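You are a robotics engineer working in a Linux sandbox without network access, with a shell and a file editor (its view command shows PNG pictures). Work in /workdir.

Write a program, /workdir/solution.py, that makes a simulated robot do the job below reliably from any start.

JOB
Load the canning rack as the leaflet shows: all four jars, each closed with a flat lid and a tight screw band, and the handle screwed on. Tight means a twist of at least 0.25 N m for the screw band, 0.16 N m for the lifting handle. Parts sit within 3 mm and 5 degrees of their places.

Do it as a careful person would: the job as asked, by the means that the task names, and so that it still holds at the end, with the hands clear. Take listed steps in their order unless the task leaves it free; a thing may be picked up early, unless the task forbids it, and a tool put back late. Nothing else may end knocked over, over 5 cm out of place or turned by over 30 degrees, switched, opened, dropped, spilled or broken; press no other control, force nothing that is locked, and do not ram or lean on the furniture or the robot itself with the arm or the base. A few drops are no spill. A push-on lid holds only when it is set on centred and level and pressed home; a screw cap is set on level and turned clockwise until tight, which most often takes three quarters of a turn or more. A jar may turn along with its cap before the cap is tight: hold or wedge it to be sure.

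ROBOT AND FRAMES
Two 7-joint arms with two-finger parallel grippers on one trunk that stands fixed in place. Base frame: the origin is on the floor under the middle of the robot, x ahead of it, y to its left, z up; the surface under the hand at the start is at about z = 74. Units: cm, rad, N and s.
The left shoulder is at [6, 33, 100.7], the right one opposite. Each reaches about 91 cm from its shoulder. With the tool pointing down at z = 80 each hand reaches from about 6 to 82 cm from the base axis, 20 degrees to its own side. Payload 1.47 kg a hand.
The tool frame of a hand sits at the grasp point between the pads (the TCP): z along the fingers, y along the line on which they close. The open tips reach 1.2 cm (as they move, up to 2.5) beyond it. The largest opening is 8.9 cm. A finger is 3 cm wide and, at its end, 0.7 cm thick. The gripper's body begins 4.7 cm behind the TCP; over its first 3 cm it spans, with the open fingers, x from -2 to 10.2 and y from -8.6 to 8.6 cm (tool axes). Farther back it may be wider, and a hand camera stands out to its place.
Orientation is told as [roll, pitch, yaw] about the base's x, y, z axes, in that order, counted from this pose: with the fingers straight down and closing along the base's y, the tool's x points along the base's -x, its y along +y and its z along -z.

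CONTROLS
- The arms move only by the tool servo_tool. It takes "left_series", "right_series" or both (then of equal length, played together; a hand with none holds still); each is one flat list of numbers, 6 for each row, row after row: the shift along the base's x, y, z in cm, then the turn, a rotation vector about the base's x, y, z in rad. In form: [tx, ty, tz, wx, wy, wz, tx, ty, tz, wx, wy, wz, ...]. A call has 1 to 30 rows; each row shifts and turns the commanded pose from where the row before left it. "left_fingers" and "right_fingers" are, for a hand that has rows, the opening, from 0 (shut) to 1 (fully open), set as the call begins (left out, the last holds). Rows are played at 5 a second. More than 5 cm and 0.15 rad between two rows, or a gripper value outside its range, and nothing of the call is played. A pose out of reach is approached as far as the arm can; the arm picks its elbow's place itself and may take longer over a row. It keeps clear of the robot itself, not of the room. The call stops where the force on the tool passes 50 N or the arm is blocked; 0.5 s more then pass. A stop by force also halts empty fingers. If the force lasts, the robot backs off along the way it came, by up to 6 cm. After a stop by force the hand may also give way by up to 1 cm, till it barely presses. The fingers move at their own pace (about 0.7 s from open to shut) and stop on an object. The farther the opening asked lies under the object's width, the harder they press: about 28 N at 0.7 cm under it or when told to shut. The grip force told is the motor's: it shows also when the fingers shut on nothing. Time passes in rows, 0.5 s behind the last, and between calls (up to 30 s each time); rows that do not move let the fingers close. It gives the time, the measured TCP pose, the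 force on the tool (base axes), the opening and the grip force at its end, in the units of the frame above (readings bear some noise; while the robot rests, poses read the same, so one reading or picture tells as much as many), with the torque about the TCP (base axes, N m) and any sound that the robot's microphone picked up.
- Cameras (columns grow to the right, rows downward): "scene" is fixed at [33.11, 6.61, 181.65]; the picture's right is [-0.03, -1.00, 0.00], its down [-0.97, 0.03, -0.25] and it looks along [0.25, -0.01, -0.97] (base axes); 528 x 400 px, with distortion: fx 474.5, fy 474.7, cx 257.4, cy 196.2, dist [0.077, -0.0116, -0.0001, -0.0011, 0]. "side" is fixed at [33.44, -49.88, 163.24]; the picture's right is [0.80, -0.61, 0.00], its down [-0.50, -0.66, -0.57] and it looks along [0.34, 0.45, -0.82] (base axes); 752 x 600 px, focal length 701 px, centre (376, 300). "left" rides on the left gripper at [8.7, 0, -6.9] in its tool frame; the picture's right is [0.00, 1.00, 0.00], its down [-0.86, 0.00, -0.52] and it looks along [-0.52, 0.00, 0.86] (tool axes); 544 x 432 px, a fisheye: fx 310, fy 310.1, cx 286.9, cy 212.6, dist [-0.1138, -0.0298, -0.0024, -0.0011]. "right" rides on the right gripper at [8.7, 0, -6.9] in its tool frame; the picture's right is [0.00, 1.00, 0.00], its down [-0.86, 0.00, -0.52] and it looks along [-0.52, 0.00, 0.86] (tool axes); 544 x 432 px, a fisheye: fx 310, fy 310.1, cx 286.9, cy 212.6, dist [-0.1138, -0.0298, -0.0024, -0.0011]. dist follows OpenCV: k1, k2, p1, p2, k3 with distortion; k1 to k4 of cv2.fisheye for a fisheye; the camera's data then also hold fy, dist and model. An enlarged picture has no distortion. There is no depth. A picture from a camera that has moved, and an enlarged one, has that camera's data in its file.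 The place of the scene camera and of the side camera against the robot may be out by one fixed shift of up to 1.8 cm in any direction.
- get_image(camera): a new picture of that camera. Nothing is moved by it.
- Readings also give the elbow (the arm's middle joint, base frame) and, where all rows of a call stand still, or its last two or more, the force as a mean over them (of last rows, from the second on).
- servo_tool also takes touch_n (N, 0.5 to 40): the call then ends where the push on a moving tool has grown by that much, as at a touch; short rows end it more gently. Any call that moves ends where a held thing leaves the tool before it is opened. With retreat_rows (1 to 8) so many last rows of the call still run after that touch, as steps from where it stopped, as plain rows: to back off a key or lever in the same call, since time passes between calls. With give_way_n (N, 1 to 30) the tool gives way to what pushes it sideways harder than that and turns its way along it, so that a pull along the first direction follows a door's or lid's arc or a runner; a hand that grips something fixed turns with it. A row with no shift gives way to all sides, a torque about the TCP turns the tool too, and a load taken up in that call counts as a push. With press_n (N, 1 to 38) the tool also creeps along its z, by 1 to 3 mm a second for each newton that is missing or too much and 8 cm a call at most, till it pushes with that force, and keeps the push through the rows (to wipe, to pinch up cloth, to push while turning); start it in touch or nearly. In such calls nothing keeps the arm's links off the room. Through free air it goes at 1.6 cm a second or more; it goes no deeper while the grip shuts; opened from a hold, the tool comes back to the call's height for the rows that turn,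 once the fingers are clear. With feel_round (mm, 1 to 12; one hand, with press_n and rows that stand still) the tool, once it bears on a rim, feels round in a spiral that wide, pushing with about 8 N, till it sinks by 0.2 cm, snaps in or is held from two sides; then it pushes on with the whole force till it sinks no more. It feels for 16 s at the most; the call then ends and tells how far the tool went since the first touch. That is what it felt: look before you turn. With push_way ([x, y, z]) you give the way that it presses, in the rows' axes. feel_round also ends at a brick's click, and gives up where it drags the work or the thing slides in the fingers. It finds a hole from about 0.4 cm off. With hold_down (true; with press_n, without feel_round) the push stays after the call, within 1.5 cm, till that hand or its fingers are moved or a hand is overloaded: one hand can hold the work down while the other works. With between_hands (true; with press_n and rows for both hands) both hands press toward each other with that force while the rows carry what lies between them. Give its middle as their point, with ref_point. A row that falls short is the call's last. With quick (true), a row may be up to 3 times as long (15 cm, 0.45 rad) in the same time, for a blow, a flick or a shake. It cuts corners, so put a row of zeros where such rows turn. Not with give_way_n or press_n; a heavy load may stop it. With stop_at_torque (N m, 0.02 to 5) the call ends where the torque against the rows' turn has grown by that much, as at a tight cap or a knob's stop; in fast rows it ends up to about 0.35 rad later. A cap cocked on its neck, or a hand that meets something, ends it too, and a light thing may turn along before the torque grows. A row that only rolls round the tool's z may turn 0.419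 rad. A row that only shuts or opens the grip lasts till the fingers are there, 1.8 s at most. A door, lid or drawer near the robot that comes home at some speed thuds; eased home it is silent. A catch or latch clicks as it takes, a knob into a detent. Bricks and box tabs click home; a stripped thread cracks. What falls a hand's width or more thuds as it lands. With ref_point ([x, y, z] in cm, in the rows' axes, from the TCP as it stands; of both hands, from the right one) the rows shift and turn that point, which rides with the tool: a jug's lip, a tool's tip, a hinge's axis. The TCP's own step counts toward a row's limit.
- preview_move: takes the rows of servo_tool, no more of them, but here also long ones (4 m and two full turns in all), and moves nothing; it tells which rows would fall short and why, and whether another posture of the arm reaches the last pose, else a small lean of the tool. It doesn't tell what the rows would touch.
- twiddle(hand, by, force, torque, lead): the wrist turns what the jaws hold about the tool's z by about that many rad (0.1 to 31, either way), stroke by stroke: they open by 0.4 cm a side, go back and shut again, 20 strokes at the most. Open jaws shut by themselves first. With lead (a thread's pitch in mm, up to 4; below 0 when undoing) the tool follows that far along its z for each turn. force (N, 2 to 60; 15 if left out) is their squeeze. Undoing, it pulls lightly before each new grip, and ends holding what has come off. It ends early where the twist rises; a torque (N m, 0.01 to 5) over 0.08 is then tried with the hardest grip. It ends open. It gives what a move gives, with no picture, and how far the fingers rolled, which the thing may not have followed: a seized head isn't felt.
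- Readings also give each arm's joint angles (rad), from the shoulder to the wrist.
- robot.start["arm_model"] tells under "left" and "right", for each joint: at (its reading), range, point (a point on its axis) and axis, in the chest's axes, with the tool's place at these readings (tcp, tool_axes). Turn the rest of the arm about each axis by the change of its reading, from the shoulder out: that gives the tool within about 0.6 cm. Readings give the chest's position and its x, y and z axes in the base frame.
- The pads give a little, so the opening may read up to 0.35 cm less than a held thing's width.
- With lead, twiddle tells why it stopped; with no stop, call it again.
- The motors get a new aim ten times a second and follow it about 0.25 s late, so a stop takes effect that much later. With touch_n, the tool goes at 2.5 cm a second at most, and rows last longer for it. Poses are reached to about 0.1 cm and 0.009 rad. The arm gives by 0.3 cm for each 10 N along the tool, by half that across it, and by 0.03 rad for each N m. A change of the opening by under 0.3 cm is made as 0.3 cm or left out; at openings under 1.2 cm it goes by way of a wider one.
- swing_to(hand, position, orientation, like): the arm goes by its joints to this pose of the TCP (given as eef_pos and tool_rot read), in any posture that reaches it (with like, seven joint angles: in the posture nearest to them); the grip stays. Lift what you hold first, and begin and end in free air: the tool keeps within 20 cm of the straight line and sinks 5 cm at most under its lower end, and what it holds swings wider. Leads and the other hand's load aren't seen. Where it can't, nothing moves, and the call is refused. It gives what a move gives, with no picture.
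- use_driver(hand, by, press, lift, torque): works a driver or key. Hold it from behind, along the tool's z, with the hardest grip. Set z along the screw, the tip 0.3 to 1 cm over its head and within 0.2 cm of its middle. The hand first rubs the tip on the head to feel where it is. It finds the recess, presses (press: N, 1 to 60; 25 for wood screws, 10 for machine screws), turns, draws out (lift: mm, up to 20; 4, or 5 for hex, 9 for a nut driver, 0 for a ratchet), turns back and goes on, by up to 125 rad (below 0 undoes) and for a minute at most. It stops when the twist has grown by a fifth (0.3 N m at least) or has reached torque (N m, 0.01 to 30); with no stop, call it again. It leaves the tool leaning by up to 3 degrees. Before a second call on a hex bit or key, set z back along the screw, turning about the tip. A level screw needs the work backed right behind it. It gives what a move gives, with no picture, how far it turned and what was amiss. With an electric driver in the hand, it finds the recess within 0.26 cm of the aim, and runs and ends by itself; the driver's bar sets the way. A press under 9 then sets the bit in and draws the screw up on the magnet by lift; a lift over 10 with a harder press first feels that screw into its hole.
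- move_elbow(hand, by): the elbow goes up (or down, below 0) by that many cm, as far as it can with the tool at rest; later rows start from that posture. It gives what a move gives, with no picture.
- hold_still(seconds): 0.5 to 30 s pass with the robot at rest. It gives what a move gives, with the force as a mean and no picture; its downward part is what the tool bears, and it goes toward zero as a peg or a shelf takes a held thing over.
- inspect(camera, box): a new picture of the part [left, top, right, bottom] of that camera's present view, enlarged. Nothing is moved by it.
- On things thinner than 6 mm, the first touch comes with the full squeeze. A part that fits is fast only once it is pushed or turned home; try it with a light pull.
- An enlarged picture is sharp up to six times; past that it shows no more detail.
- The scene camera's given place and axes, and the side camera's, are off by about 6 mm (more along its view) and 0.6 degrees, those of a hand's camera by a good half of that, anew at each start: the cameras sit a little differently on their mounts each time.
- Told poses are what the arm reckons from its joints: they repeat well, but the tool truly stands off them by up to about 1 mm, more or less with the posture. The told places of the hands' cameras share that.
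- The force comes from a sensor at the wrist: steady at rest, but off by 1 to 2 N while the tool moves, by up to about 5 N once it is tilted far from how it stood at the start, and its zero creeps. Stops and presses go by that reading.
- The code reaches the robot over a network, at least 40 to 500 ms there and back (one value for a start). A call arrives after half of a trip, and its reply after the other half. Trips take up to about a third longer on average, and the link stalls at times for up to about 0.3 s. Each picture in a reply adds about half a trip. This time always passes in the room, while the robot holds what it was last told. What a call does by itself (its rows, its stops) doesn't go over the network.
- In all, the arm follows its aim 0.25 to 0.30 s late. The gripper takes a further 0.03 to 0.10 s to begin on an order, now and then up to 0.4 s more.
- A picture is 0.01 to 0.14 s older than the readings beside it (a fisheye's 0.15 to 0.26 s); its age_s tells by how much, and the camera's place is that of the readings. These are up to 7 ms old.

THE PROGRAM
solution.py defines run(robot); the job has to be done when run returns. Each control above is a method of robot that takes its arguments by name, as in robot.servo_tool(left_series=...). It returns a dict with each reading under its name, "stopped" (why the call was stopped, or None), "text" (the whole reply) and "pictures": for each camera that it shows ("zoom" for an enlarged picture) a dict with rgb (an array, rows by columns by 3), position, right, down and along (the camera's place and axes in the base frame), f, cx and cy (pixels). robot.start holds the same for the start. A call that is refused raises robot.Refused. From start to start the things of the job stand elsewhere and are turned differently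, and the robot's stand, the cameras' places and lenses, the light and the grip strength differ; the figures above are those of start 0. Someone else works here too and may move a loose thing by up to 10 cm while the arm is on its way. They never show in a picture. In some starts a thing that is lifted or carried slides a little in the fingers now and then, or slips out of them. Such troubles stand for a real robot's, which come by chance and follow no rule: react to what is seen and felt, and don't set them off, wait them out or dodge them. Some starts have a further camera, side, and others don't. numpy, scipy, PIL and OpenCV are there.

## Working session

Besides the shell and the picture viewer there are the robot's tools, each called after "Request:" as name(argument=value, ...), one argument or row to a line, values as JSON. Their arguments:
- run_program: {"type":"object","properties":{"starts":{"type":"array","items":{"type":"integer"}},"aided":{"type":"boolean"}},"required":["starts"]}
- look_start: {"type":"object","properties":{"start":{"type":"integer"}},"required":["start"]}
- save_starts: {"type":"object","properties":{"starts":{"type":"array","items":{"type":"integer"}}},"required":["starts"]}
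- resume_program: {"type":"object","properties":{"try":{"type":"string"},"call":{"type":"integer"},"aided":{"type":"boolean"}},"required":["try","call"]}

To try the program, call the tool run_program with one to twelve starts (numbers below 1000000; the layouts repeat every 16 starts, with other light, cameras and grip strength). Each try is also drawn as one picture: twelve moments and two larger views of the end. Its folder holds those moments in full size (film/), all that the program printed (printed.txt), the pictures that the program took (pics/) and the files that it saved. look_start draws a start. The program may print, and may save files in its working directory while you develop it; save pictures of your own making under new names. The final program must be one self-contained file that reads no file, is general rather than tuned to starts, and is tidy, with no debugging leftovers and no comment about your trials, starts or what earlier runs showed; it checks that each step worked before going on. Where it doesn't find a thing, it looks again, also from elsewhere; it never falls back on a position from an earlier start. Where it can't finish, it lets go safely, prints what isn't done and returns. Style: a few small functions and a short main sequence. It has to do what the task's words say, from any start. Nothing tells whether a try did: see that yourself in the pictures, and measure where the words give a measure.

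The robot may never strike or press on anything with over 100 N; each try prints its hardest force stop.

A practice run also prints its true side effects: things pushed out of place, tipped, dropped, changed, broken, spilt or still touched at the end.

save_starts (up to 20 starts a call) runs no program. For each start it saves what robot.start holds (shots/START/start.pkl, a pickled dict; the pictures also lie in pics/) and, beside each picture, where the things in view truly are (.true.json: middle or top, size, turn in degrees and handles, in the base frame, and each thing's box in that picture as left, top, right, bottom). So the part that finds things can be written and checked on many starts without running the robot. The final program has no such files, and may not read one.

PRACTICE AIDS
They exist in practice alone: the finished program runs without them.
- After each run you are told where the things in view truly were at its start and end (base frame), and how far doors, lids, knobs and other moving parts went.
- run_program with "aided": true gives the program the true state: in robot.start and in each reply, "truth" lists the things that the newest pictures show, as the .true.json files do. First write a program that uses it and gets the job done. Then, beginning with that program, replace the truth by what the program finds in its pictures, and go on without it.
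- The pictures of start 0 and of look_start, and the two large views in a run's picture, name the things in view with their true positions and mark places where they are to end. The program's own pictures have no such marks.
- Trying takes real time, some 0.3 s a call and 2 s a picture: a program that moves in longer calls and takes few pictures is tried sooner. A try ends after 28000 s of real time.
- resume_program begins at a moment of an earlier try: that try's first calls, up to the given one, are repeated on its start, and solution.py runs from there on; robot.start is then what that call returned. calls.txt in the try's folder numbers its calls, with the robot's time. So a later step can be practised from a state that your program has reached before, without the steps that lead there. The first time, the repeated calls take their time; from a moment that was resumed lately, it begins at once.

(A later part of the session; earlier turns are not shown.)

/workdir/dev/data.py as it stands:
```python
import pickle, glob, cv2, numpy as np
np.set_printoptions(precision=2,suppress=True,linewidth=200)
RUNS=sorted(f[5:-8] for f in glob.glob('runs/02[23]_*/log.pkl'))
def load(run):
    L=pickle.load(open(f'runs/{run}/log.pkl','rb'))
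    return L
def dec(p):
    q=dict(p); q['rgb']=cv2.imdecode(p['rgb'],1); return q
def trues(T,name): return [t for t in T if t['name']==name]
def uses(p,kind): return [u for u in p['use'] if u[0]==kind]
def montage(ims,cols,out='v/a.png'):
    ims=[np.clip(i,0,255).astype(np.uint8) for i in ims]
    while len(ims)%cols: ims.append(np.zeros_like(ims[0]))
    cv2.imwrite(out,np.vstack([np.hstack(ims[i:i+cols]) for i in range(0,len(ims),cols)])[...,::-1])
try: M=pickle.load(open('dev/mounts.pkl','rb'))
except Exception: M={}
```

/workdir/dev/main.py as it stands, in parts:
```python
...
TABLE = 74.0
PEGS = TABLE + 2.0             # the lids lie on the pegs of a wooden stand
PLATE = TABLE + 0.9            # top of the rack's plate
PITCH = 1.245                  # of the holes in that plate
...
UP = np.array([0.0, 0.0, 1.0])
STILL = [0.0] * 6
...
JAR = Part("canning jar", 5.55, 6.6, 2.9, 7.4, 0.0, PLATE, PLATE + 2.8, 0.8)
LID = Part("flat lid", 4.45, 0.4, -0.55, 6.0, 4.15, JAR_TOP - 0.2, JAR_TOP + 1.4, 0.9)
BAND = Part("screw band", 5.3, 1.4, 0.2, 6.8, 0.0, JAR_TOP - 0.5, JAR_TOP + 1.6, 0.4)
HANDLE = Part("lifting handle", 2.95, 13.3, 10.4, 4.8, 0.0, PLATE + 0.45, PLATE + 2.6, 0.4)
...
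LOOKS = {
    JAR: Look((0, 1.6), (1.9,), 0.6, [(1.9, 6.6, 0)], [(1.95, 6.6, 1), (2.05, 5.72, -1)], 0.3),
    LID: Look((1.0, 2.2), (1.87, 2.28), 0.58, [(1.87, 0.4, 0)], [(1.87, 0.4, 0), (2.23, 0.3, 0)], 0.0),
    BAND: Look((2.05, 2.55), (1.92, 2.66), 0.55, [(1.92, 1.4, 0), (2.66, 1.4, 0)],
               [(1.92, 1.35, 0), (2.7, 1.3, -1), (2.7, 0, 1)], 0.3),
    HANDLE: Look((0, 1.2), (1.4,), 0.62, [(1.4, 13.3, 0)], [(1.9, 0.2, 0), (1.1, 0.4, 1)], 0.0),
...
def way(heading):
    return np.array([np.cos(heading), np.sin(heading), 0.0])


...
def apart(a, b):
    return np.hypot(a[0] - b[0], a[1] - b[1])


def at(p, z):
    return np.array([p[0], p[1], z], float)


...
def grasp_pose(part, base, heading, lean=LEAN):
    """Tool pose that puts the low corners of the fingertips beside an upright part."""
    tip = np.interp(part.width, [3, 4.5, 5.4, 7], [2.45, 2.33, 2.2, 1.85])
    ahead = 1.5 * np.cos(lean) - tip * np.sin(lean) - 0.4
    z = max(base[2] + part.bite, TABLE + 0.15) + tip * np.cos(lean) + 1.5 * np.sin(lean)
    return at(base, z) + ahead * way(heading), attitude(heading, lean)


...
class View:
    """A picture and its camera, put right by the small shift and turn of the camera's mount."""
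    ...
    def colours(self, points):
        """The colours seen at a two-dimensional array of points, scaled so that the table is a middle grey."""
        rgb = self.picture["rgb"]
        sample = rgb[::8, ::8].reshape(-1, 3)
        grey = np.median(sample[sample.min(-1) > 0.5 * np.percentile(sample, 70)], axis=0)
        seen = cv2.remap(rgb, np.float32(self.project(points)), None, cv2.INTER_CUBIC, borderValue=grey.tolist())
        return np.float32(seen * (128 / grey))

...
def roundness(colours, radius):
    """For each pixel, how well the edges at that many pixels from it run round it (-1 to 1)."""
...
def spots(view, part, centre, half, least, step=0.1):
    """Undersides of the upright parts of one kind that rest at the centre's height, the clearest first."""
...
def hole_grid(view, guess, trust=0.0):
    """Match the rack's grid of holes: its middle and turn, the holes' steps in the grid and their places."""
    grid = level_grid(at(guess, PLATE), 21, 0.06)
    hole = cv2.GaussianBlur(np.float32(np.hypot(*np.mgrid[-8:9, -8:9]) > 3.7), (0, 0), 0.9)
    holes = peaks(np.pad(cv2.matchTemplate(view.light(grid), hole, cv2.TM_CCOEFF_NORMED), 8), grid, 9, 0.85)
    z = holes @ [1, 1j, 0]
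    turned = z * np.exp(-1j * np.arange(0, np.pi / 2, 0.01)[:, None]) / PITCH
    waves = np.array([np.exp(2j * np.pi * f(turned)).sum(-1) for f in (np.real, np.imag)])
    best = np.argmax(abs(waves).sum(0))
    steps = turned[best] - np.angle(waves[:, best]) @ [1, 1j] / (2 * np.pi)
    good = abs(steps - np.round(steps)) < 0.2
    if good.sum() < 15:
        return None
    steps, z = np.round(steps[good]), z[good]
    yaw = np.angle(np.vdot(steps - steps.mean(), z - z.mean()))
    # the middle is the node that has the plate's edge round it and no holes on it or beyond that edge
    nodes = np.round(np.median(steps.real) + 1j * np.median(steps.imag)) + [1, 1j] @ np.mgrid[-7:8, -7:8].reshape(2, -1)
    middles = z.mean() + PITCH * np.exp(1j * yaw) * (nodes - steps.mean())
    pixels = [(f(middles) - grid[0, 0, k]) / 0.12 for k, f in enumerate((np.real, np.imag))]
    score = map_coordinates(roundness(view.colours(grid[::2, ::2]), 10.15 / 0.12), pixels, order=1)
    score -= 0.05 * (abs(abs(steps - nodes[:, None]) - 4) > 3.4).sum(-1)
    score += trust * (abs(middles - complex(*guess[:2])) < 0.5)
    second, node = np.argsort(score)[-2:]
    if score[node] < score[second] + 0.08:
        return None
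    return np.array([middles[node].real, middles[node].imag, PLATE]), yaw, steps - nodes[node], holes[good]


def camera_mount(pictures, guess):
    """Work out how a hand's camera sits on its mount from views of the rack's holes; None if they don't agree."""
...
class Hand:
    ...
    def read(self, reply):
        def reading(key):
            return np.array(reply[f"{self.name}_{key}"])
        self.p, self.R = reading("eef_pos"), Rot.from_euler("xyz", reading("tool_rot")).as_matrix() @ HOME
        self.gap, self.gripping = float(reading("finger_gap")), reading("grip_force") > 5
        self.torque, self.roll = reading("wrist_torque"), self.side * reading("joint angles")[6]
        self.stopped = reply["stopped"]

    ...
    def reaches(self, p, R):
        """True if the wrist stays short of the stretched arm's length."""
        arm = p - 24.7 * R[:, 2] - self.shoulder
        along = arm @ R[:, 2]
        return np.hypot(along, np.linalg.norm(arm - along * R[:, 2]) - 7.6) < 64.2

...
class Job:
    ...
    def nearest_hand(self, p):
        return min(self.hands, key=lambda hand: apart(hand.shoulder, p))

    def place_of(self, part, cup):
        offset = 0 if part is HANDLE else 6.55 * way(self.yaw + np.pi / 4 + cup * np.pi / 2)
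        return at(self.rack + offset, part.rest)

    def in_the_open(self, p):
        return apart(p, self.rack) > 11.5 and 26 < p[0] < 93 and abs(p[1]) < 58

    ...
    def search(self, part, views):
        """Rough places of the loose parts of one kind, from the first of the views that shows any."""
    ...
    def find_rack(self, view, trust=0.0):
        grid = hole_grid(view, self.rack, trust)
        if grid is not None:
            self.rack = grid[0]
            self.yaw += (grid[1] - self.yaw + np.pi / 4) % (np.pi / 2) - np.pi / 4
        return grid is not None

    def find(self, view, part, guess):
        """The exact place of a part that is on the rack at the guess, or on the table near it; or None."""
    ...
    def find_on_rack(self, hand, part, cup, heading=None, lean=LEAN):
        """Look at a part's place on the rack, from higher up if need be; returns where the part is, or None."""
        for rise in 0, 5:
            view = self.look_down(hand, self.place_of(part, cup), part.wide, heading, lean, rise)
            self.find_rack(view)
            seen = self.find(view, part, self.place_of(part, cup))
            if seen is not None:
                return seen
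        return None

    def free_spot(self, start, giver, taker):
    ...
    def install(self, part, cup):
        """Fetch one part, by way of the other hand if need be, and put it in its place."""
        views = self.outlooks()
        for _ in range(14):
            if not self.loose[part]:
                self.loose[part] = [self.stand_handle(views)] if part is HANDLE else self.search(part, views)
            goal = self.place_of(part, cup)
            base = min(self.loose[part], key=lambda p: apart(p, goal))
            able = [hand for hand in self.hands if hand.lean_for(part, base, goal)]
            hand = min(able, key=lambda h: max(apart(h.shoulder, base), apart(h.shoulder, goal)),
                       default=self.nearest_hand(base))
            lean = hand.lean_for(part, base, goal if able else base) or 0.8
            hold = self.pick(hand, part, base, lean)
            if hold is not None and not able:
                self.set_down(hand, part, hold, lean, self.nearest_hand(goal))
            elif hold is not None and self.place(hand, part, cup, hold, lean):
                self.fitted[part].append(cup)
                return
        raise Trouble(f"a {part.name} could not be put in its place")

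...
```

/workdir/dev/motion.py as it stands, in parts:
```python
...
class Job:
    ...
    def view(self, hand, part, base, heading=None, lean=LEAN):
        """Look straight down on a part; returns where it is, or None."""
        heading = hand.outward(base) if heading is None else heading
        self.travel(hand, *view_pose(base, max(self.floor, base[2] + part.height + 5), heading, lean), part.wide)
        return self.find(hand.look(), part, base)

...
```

View /workdir/v/a.png

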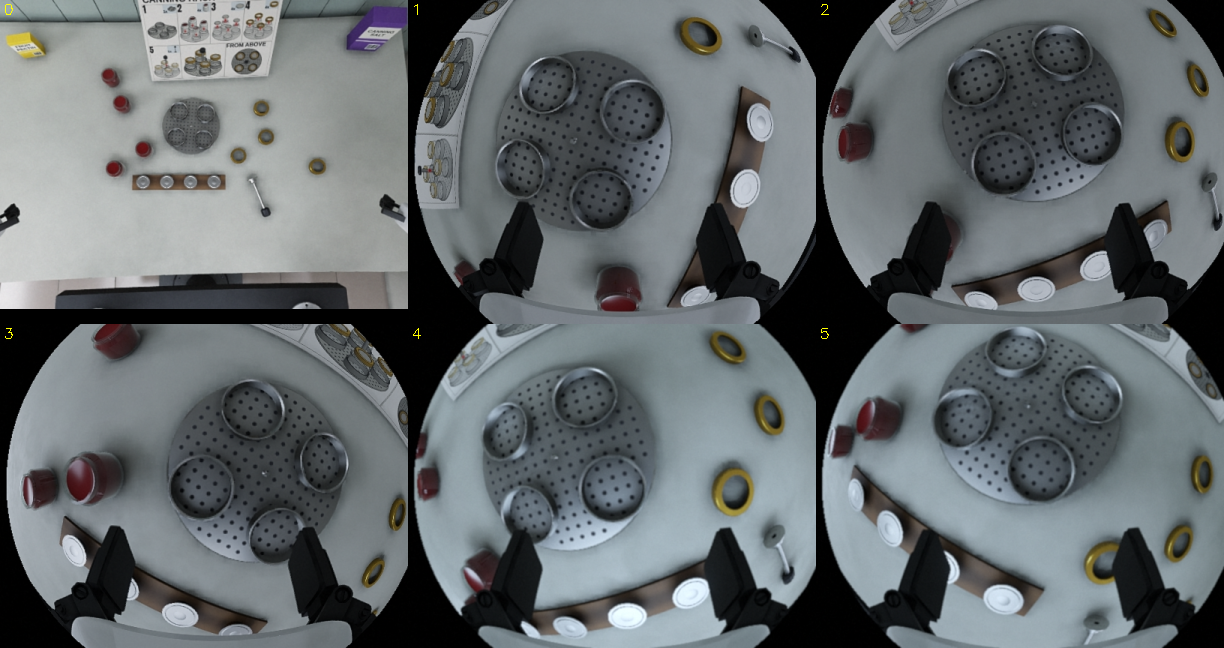

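```bash
cd /workdir; cat > dev/pre.py <<'E'
import sys,time; sys.path.insert(0,'dev')
from data import *
_src=open('dev/main.py').read()
_src=_src.replace("    if score[node] < score[second]","    hole_grid.info=(len(holes),good.sum(),score[node],score[second],np.sort(abs(steps-nodes[node]))[-2:])\n    if score[node] < score[second]")
exec(_src)
P={p.name:p for p in (JAR,LID,BAND,HANDLE)}
def vw(p): return View(dec(p),p['mount'][0] if p.get('mount') else STILL)
E
cat > /tmp/t.py <<'E'
exec(open('dev/pre.py').read())
L=load('027_start2')
for i in range(1,7):
    g=hole_grid(vw(L[i]),L[i]['rack']); print(i,g and g[0],hole_grid.info)
m=[]
for run in RUNS:
    for p in load(run)[:9]:
        if uses(p,'calib'):
            rk=at(trues(p['truth'],'canning rack')[0]['centre'],PLATE)
            g=hole_grid(View(dec(p)),rk); i=hole_grid.info; m.append((round(i[2]-i[3],2),round(i[2],2),int(i[1])))
print(*sorted(m)[:12])
E
python3 /tmp/t.py; grep -av '^      ' runs/027_start3/trace.txt | grep -aB12 -A1 'FAILED' | cut -c1-220; cat runs/027_start*/trace.txt | grep -a 'twist\|!!\|set_down' | cut -c1-200
```

```text
1 [70.99  2.36 74.9 ] (127, np.int64(127), np.float32(0.60349184), np.float32(-0.039995782), array([7.28, 7.28]))
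2 [70.7   2.59 74.9 ] (126, np.int64(126), np.float32(0.6666372), np.float32(-0.038019817), array([7.28, 7.28]))
3 [70.43  2.48 74.9 ] (123, np.int64(123), np.float32(0.54846805), np.float32(0.0066208304), array([7.28, 7.28]))
4 None (117, np.int64(78), np.float32(0.34438193), np.float32(0.32259864), array([7.  , 7.07]))
5 None (116, np.int64(78), np.float32(0.31726083), np.float32(0.31470358), array([7.  , 7.07]))
6 None (107, np.int64(85), np.float32(0.26698747), np.float32(0.2112601), array([7.28, 7.28]))
(np.float32(0.0), np.float32(0.34), 81) (np.float32(0.01), np.float32(0.31), 68) (np.float32(0.05), np.float32(0.36), 61) (np.float32(0.06), np.float32(0.31), 100) (np.float32(0.06), np.float32(0.32), 106) (np.float32(0.07), np.float32(0.35), 85) (np.float32(0.08), np.float32(0.38), 50) (np.float32(0.1), np.float32(0.38), 113) (np.float32(0.13), np.float32(0.32), 113) (np.float32(0.14), np.float32(0.42), 69) (np.float32(0.27), np.float32(0.6), 112) (np.float32(0.28), np.float32(0.57), 82)
>> 321 install  BAND 1
  = 325 find   BAND [ 89.65 -35.64  74.  ] -> [ 90.34 -35.53  74.  ] err [ 0.04 -0.13 -0.  ]
  = 329 grip  right BAND [ 90.34 -35.53  74.  ] -0.032 0.650 -> False 
  = 329 pick  right BAND [ 89.65 -35.64  74.  ] 0.650 -> None 
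  = 331 find   BAND [ 90.34 -35.53  74.  ] -> None 
  = 331 pick  right BAND [ 90.34 -35.53  74.  ] 0.650 -> None 
  = 335 search  BAND  -> [[75.56 17.5  74.  ]] 
  = 337 find   BAND [75.56 17.5  74.  ] -> None 
  = 337 pick  left BAND [75.56 17.5  74.  ] 0.450 -> None 
  = 354 search  BAND  -> [[75.42 17.49 74.  ]] 
  = 356 find   BAND [75.42 17.49 74.  ] -> None 
  = 356 pick  left BAND [75.42 17.49 74.  ] 0.450 -> None 
FAILED Traceback (most recent call last):
  File "solution.py", line 857, in session
  = 181 twist  left BAND 2 0.360 0.280 -> 0.350 
  = 250 twist  left BAND 3 0.360 0.280 -> 0.375 
  = 308 twist  left BAND 1 0.360 0.280 -> 0.364 
  = 368 twist  left BAND 0 0.360 0.280 -> 0.399 
  = 474 twist  left HANDLE 0 0.270 0.000 -> 0.280 
   !! 52 servo_tool stopped in row 7 (left hand): the held thing left the tool; the commanded pose is now the measured one
  = 194 twist  left BAND 3 0.360 0.280 -> 0.338 
  = 258 twist  left BAND 2 0.360 0.280 -> 0.361 
  = 319 twist  left BAND 0 0.360 0.280 -> 0.397 
  = 184 twist  right BAND 3 0.360 0.280 -> 0.324 
  = 239 twist  right BAND 2 0.360 0.280 -> 0.424 
  = 303 twist  right BAND 0 0.360 0.280 -> 0.398 
  = 361 twist  right BAND 1 0.360 0.280 -> 0.377 
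  = 479 twist  right HANDLE 0 0.270 0.000 -> 0.290 
```

```bash
cd /workdir; grep -aB8 -A26 'left the tool; the' runs/027_start3/trace.txt | cut -c1-200; cat runs/027_start*/trace.txt | grep -a 'held_place' | sed 's/.*held_place  //; s/\[[^]]*\] -> \[[^]]*\]//' | sort | tr '\n' ';' | tr -s ' '
```

```text
      pic 16 48 left
  = 48 find   JAR [80.65 27.53 74.  ] -> [80.86 27.66 74.  ] err [ 0.06 -0.14  0.  ]
      . 49 servo l [] [80.84 27.58 84.19] [0.   0.45 3.07] F [ 0.2  1.4 -0.1] T [-0.21  0.02 -0.08] 7.41 0.1 
      . 50 servo l ['touch_n'] [80.86 27.7  79.49] [-0.    0.46  3.07] F [0.  1.3 0.3] T [-0.19  0.02 -0.08] 7.41 0.1 
      . 51 servo l ['left_fingers'] [80.87 27.74 79.51] [0.   0.46 3.07] F [0.1 1.8 0. ] T [-0.2   0.02 -0.08] 5.57 28.0 
  = 51 grip  left JAR [80.86 27.66 74.  ] -0.073 0.450 -> True 
  = 51 pick  left JAR [80.65 27.53 74.  ] 0.450 -> [-2.44  0.    4.94] 
      . 52 servo l [] [75.2  16.34 83.32] [0.   0.45 2.91] F [-0.4  1.7  0.2] T [-0.23 -0.05 -0.1 ] 0.0 22.6 stopped in row 7 (left hand): the held thing left the tool; 
   !! 52 servo_tool stopped in row 7 (left hand): the held thing left the tool; the commanded pose is now the measured one
  = 52 seat  left JAR 0 [-2.44  0.    4.94] 0.450 -> False 
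      . 53 servo l ['left_fingers'] [75.16 16.3  86.31] [0.   0.45 2.9 ] F [-0.1  1.4  0.1] T [-0.19  0.   -0.09] 6.81 0.2 
      . 54 servo l ['left_fingers'] [67.54 11.87 87.46] [-0.    0.46  2.81] F [-0.4  1.2  0.2] T [-0.17 -0.04 -0.06] 7.41 0.1 
      pic 17 55 left
  = 55 find_rack   -> True err [ 0.03 -0.13] 0.3
  = 55 find   JAR [72.   10.24 74.9 ] -> None 
      . 56 servo l ['left_fingers'] [67.47 11.79 92.53] [0.01 0.45 2.81] F [-0.1  1.2  0.2] T [-0.17 -0.02 -0.06] 7.41 0.1 
      pic 18 57 left
  = 57 find_rack   -> True err [-0.01 -0.11] 0.3
  = 57 find   JAR [71.96 10.26 74.9 ] -> None 
  = 57 place  left JAR 0 [-2.44  0.    4.94] 0.450 -> False 
      . 58 servo l [] [61.8  13.75 99.03] [0.01 0.45 2.81] F [-0.3  1.1  0. ] T [-0.16 -0.03 -0.06] 7.41 0.0 
      . 59 swing l [] [ 41.95  48.06 105.95] [ 0.01  0.45 -2.84] F [0.5 1.5 0. ] T [-0.21  0.07 -0.08] 7.41 0.0 
      pic 19 60 scene
  = 60 search  JAR  -> [[78.54 22.79 74.  ] [37.04 -6.04 74.  ]] 
      . 61 servo l ['left_fingers'] [73.77 23.31 87.52] [-0.01  0.45  3.  ] F [-0.2  1.3  0. ] T [-0.19 -0.03 -0.08] 7.41 0.0 
      pic 20 62 left
  = 62 find   JAR [78.54 22.79 74.  ] -> [78.8  23.08 74.  ] err [ 0.   -0.12  0.  ]
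      . 63 servo l [] [78.78 23.16 84.21] [0.   0.45 3.  ] F [-0.1  1.4  0. ] T [-0.2  -0.01 -0.08] 7.41 0.1 
      . 64 servo l ['touch_n'] [78.83 23.08 79.52] [0.   0.45 3.  ] F [-0.1  1.3  0.1] T [-0.19 -0.01 -0.07] 7.41 0.0 
      . 65 servo l ['left_fingers'] [78.84 23.1  79.55] [0.   0.45 3.  ] F [-0.1  1.2  0.2] T [-0.18 -0.01 -0.07] 5.52 28.5 
  = 65 grip  left JAR [78.8  23.08 74.  ] -0.140 0.450 -> True 
  = 65 pick  left JAR [78.54 22.79 74.  ] 0.450 -> [-2.43  0.    4.99] 
      . 66 servo l [] [71.96 10.24 83.18] [0.   0.45 2.81] F [-0.2  1.4 -2. ] T [-0.2  -0.03 -0.07] 5.52 27.8 
      pic 21 67 left
  = 67 find_rack   0.200 -> True err [-0.01 -0.11] 0.3
BAND err [ 0. -0. -0.04];BAND err [ 0. -0.01 -0.03];BAND err [ 0. -0.03 -0.02];BAND err [ 0.01 -0.18 0.08];BAND err [ 0.02 -0.11 -0. ];BAND err [ 0.03 -0.05 0.01];BAND err [-0.05 -0.02 -0. ];BAND err [-0.07 -0.04 0.07];BAND err [-0.1 -0.21 0.07];BAND err [0. 0. 0.11];BAND err [0.02 0.04 0.03];HANDLE err [ 0.04 -0.06 -0.01];HANDLE err [-0.07 -0.18 -0.06];JAR err [ 0. -0.15 0.06];JAR err [ 0. -0.15 0.1 ];JAR err [ 0.01 -0.18 0.15];JAR err [ 0.03 -0.1 0.14];JAR err [ 0.05 -0.12 0.1 ];JAR err [-0.01 -0.18 0.08];JAR err [-0.03 -0.07 -0.03];JAR err [-0.03 -0.09 0.13];JAR err [-0.04 -0.16 0.09];JAR err [-0.09 0.09 0.05];JAR err [-0.14 0.04 0.03];JAR err [0.07 0.03 0.11];LID err [ 0. -0.17 0.02];LID err [ 0.01 -0.2 -0.04];LID err [ 0.02 0. -0.03];LID err [ 0.02 -0.11 -0.07];LID err [ 0.03 -0.1 -0.02];LID err [ 0.07 -0.12 -0.02];LID err [ 0.09 -0.02 -0.04];LID err [ 0.09 -0.11 -0.01];LID err [ 0.11 -0.11 -0.03];LID err [-0.01 -0.03 0.02];LID err [-0.05 -0.07 -0.04];LID err [-0.06 -0.09 -0.1 ];
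```

```bash
cd /workdir; python3 - <<'E'
s=open('dev/main.py').read()
s=s.replace('''    turned = z * np.exp(-1j * np.arange(0, np.pi / 2, 0.01)[:, None]) / PITCH
''','''    pitches = PITCH * np.outer(np.linspace(0.92, 1.08, 13), np.exp(1j * np.arange(0, np.pi / 2, 0.01)))
    turned = z / pitches.reshape(-1, 1)
''')
s=s.replace('''    yaw = np.angle(np.vdot(steps - steps.mean(), z - z.mean()))
''','''    pitch = np.vdot(steps - steps.mean(), z - z.mean()) / (len(z) * steps.var())
''')
s=s.replace("middles = z.mean() + PITCH * np.exp(1j * yaw) * (nodes - steps.mean())","middles = z.mean() + pitch * (nodes - steps.mean())")
s=s.replace("roundness(view.colours(grid[::2, ::2]), 10.15 / 0.12)","roundness(view.colours(grid[::2, ::2]), 8.15 * abs(pitch) / 0.12)")
s=s.replace("PLATE]), yaw, steps - nodes[node], holes[good]","PLATE]), np.angle(pitch), steps - nodes[node], holes[good]")
open('dev/main.py','w').write(s)
E
cat > /tmp/t.py <<'E'
exec(open('dev/pre.py').read())
L=load('027_start2')
for i in range(4,7):
    g=hole_grid(vw(L[i]),L[i]['rack']); print(i,g and g[0],hole_grid.info)
print(camera_mount([dec(p) for p in L[4:7]],L[4]['rack']))
m={}
t0=time.time();n=0
for run in RUNS:
    for k,p in enumerate(load(run)):
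        kind='calib' if uses(p,'calib') else ('held'+uses(p,'held')[0][1][-3:]) if uses(p,'held') else ('empty'+uses(p,'find')[0][1][-3:]) if uses(p,'find') else None
        if kind is None: continue
        t=trues(p['truth'],'canning rack')
        if not t: continue
        rk=at(t[0]['centre'],PLATE)
        if kind.startswith('empty') and (apart(uses(p,'find')[0][2],rk)>10 or k%2): continue
        v=View(dec(p),STILL if kind=='calib' else M[run,p['cam']])
        hole_grid.info=(0,0,0,0); g=hole_grid(v,rk,.2*kind.startswith('held')); i=hole_grid.info;n+=1
        m.setdefault(kind,[]).append((i[2]-i[3],i[1],9 if g is None else apart(g[0],rk)))
print((time.time()-t0)/n)
for k,a in m.items():
    a=np.array(a); print(k,len(a),'margin',np.sort(a[:,0])[:5],'holes',np.sort(a[:,1])[:4],'err',np.sort(a[:,2])[-5:],np.median(a[:,2]))
E
python3 /tmp/t.py
cat > /tmp/t2.py <<'E'
exec(open('dev/pre.py').read())
o=[]
for run in RUNS+['027_start0','027_start2','027_start3','027_start5']:
    L=load(run)
    for k,p in enumerate(L):
        if k==0 or (k<9 and run<'027' and uses(p,'survey')) or (run=='027_start3' and k>50 and p['state' if 'state' in p else 'cam'] and (p['cam'] in('scene','side') or p['position'][2]>105)):
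            v=View(dec(p),M.get((run,p['cam']),STILL))
            rk=trues(p['truth'],'canning rack'); rk=rk[0]['centre'] if rk else (68,5)
            for part in JAR,LID,BAND:
                for q in spots(v,part,at((65,0),PEGS if part is LID else TABLE),60,LOOKS[part].least,.15):
                    if min([apart(q,t['centre']) for t in trues(p['truth'],part.name)]+[99])>3.5 and apart(q,rk)>11.5 and q[0]>22: o.append(f"{run[9:]}/{k}{p['cam'][0]} {part.name[-3:]}@{q[0]:.0f},{q[1]:.0f}")
print(*o,sep='; ')
E
python3 /tmp/t2.py
```

```text
4 [70.86  2.7  74.9 ] (117, np.int64(117), np.float32(0.50226814), np.float32(-0.036209356), array([7.28, 7.28]))
5 [70.85  2.62 74.9 ] (116, np.int64(116), np.float32(0.5678872), np.float32(-0.043026667), array([7.28, 7.28]))
6 [70.83  2.44 74.9 ] (107, np.int64(106), np.float32(0.5865299), np.float32(-0.059177063), array([7.28, 7.28]))
[ 0.07 -0.16  0.69 -0.    0.   -0.  ]
0.13603448070653665
calib 96 margin [0.19 0.27 0.31 0.35 0.36] holes [68. 70. 79. 83.] err [0.74 0.74 0.82 0.84 1.03] 0.32946667950295305
heldjar 70 margin [0.   0.09 0.13 0.16 0.16] holes [ 0. 16. 16. 19.] err [0.23 0.24 0.25 0.25 9.  ] 0.13264657180968664
emptyjar 30 margin [0.16 0.18 0.26 0.29 0.3 ] holes [42. 58. 61. 61.] err [0.2  0.22 0.23 0.23 0.23] 0.14623584692346586
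heldlid 65 margin [0.21 0.24 0.27 0.3  0.31] holes [31. 31. 31. 32.] err [0.21 0.22 0.23 0.27 0.41] 0.12455407836974014
emptylid 33 margin [0.1  0.11 0.19 0.22 0.25] holes [40. 50. 53. 55.] err [0.21 0.21 0.21 0.23 0.29] 0.12839593186755638
heldand 64 margin [0.16 0.22 0.24 0.26 0.26] holes [24. 27. 32. 35.] err [0.23 0.23 0.24 0.25 0.25] 0.11226432075324948
emptyand 226 margin [0.02 0.04 0.08 0.12 0.13] holes [31. 33. 41. 42.] err [0.34 0.36 9.   9.   9.  ] 0.12370214310161716
helddle 12 margin [0.24 0.24 0.26 0.26 0.28] holes [36. 37. 37. 38.] err [0.14 0.14 0.15 0.19 0.21] 0.10483934578329107
emptydle 62 margin [0.31 0.38 0.39 0.39 0.4 ] holes [53. 54. 54. 54.] err [0.23 0.25 0.27 0.28 0.28] 0.1306598496866147
1/1r lid@62,-25; 16/0s lid@59,-35; 16/1r lid@58,-34; 18/0s lid@60,-15; 18/0s lid@67,-25; 21/1r lid@55,-27; 21/1r lid@66,-31; 23/1r lid@55,-26; 23/5l lid@58,-34; 24/1r lid@42,-8; 24/5l jar@81,20; 25/1r lid@39,-13; 27/1r lid@44,-30; 27/5l jar@76,14; 29/1r jar@46,4; 31/1r lid@52,-11; 0/0s lid@58,-34; 3/68s lid@75,17; 3/68s and@75,18; 3/73r lid@65,-39; 3/74r lid@78,12; 3/76s lid@75,17; 3/76s and@75,18; 3/82r lid@78,12
```

```bash
cd /workdir; cat > /tmp/t.py <<'E'
exec(open('dev/pre.py').read())
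class R: start=pickle.load(open('shots/3/start.pkl','rb'))
h=Hand(R,'right'); print(h.shoulder)
for part in JAR,BAND:
  for lean in .45,.55,.65,.8,.95,1.1,1.2:
    d=[r for r in np.arange(60,100,.5) if all(h.reaches(p+k*UP,RR) for p,RR in [grasp_pose(part,at(h.shoulder+r*way(0),74),0,lean)] for k in (0,4))]
    p,RR=grasp_pose(part,at((0,0),74),0,lean)
    print(part.name,lean,max(d),'tcp z',p[2].round(1),'body low',(p+RR@[-2,0,-4.7])[2].round(1),'wrist z',(p-24.7*RR[:,2])[2].round(1))
E
python3 /tmp/t.py; grep -a -A12 '>> 321' runs/027_start3/trace.txt | cut -c1-170
```

```text
[  6.   -32.99 100.69]
canning jar 0.45 81.5 tcp z 79.5 body low 82.9 wrist z 101.7
canning jar 0.55 83.5 tcp z 79.5 body low 82.5 wrist z 100.6
canning jar 0.65 85.0 tcp z 79.5 body low 82.1 wrist z 99.2
canning jar 0.8 87.0 tcp z 79.5 body low 81.3 wrist z 96.7
canning jar 0.95 88.5 tcp z 79.4 body low 80.5 wrist z 93.7
canning jar 1.1 89.0 tcp z 79.2 body low 79.6 wrist z 90.4
canning jar 1.2 88.5 tcp z 79.1 body low 78.9 wrist z 88.0
screw band 0.45 81.5 tcp z 76.8 body low 80.2 wrist z 99.1
screw band 0.55 83.5 tcp z 76.9 body low 79.8 wrist z 97.9
screw band 0.65 85.0 tcp z 76.9 body low 79.4 wrist z 96.5
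screw band 0.8 87.0 tcp z 76.8 body low 78.7 wrist z 94.0
screw band 0.95 88.0 tcp z 76.7 body low 77.8 wrist z 91.1
screw band 1.1 88.0 tcp z 76.5 body low 76.9 wrist z 87.7
screw band 1.2 87.5 tcp z 76.4 body low 76.2 wrist z 85.4
>> 321 install  BAND 1
      . 322 servo l [] [62.74 12.79 99.02] [-0.    0.45  2.79] F [0.2 1.4 0. ] T [-0.21  0.02 -0.09] 6.92 0.1 
      . 323 swing l [] [ 42.1   47.96 106.02] [ 0.    0.45 -2.84] F [ 1.1  1.7 -0.1] T [-0.24  0.14 -0.08] 6.92 0.0 
      . 324 servo r ['right_fingers'] [ 86.94 -35.45  87.56] [0.   0.65 3.11] F [-0.2 -0.5  0.2] T [ 0.07 -0.03  0.04] 6.88 0.1 
      pic 65 325 right
  = 325 find   BAND [ 89.65 -35.64  74.  ] -> [ 90.34 -35.53  74.  ] err [ 0.04 -0.13 -0.  ]
      . 326 servo r [] [ 89.72 -35.54  79.01] [-0.    0.65  3.11] F [ 0.1 -0.2 -0.1] T [ 0.03 -0.01  0.01] 6.88 0.1 
      . 327 servo r ['touch_n'] [ 89.91 -35.55  76.9 ] [-0.    0.65  3.11] F [ 0.1 -0.4  0.2] T [0.04 0.01 0.02] 6.88 0.0 
      . 328 servo r ['right_fingers'] [ 89.87 -35.46  76.86] [-0.    0.65  3.11] F [-0.2 -0.3  0.2] T [ 0.04 -0.01  0.01] 0.0 22.2 
      . 329 servo r ['right_fingers'] [ 89.81 -35.48  79.8 ] [-0.    0.65  3.11] F [ 0.1 -0.1 -0.8] T [ 0.01 -0.06  0.  ] 6.6 0.1 
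  = 329 grip  right BAND [ 90.34 -35.53  74.  ] -0.032 0.650 -> False 
  = 329 pick  right BAND [ 89.65 -35.64  74.  ] 0.650 -> None 
      . 330 servo r ['right_fingers'] [ 87.63 -35.52  87.57] [-0.    0.65  3.11] F [ 0.  -0.1 -0.2] T [ 0.   -0.03  0.  ] 6.92 0.2 
```

```bash
cd /workdir; python3 - <<'E'
s=open('dev/main.py').read()
s=s.replace("goal if able else base) or 0.8","goal if able else base) or 0.95")
s=s.replace("return apart(p, self.rack) > 11.5 and 26 < p[0] < 93 and abs(p[1]) < 58",
 "return apart(p, self.rack) > 11.5 and p[0] > 24 and abs(p[1]) < 60 and apart(p, self.nearest_hand(p).shoulder) < 93")
s=s.replace('''            self.find_rack(view)
            seen = self.find(view, part, self.place_of(part, cup))
            if seen is not None:
                return seen
        return None
''','''            if self.find_rack(view) or rise:
                seen = self.find(view, part, self.place_of(part, cup))
                if seen is not None:
                    return seen
        return None
''')
open('dev/main.py','w').write(s)
E
cat > dev/summ.py <<'E'
import sys,glob,re,ast,numpy as np
for d in sorted(glob.glob(f'runs/{sys.argv[1]}_*'),key=lambda d:int(d.split('start')[1])):
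    T=open(d+'/trace.txt').read(); L=T.split('\n')
    tw=[re.search(r'-> (\S+)',l).group(1)[1:4] for l in L if re.match(r'  = \d+ twist',l)]
    ev=[]
    last=''
    for l in L:
        if l.startswith('>>'):
            w=l.split()
            if w[2]=='install': last=w[3][0]+w[4]
            if w[2] in('set_down','lift_handle'): ev.append(w[2][:4]+':'+last)
        if '!!' in l:
            k=[x for x in ('left the tool','reach','thud','click','crack','blocked','passed','joint limit','heard') if x in l]
            ev.append(f"{k[0].split()[0].upper() if k else '?'}@{l.split()[1]}:{last}")
        if 'feel_round' in l: ev.append('feel:'+last)
        if re.match(r'  = \d+ (grip|place|calibrate).*False',l) or re.match(r'  = \d+ find .*-> None',l): ev.append('no'+l.split()[2]+'@'+l.split()[1]+':'+last)
    E=[ast.literal_eval(l[4:]) for l in L if l.startswith('END')]
    s=''
    if E:
        g=lambda n:[t for t in E if t['name']==n]
        rk=g('canning rack')[0]; c=np.array(rk['centre'][:2]); y=np.radians(rk['yaw'])
        cups=[c+6.55*np.array([np.cos(y+np.pi/4+k*np.pi/2),np.sin(y+np.pi/4+k*np.pi/2)]) for k in range(4)]
        for n,z,pl in (('canning jar',78.2,cups),('flat lid',81.5,cups),('screw band',81.2,cups),('lifting handle',81.6,[c])):
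            ts=g(n); e=max([min(np.linalg.norm(np.array(t['centre'][:2])-q) for q in pl) for t in ts]+[0]); dz=max([abs(t['centre'][2]-z) for t in ts]+[0]); ti=max([t['tilt'] for t in ts]+[0])
            s+=f" {len(ts)}:{e:.2f}"+(f" dz{dz:.1f}" if dz>.05 else '')+(f" t{ti}" if ti else '')
    print(d[5:],'DONE' if '\nDONE' in T else 'FAILED',s,'|',*tw,'|',*ev)
E
python3 dev/summ.py 027 | cut -c1-300; cat dev/main.py dev/wrap.py > solution.py
```

```text
027_start0 DONE  4:0.13 4:0.13 4:0.13 1:0.00 | .35 .37 .36 .39 .28 | feel:J1 nofind@375:H0 lift:H0
027_start2 FAILED  4:26.69 dz0.9 4:19.13 dz5.3 4:40.34 dz6.5 1:34.00 dz5.9 t92 | | nocalibrate@17: nocalibrate@34: nocalibrate@51: nocalibrate@69: nocalibrate@87: nocalibrate@104: nocalibrate@121: nocalibrate@138: nocalibrate@155: nocalibrate@172: nocalibrate@190: nocalibrate@208: nocalibrate@225: n
027_start3 FAILED  4:0.11 4:0.16 4:36.98 dz6.5 1:44.36 dz5.9 t92 | .33 .36 .39 | LEFT@52:J0 nofind@55:J0 nofind@57:J0 noplace@57:J0 nogrip@329:B1 nofind@331:B1 nofind@337:B1 nofind@356:B1
027_start5 DONE  4:0.17 4:0.22 4:0.17 1:0.00 | .32 .42 .39 .37 .29 | feel:J2 feel:J1 nofind@368:H0 lift:H0 nofind@380:H0 lift:H0
```

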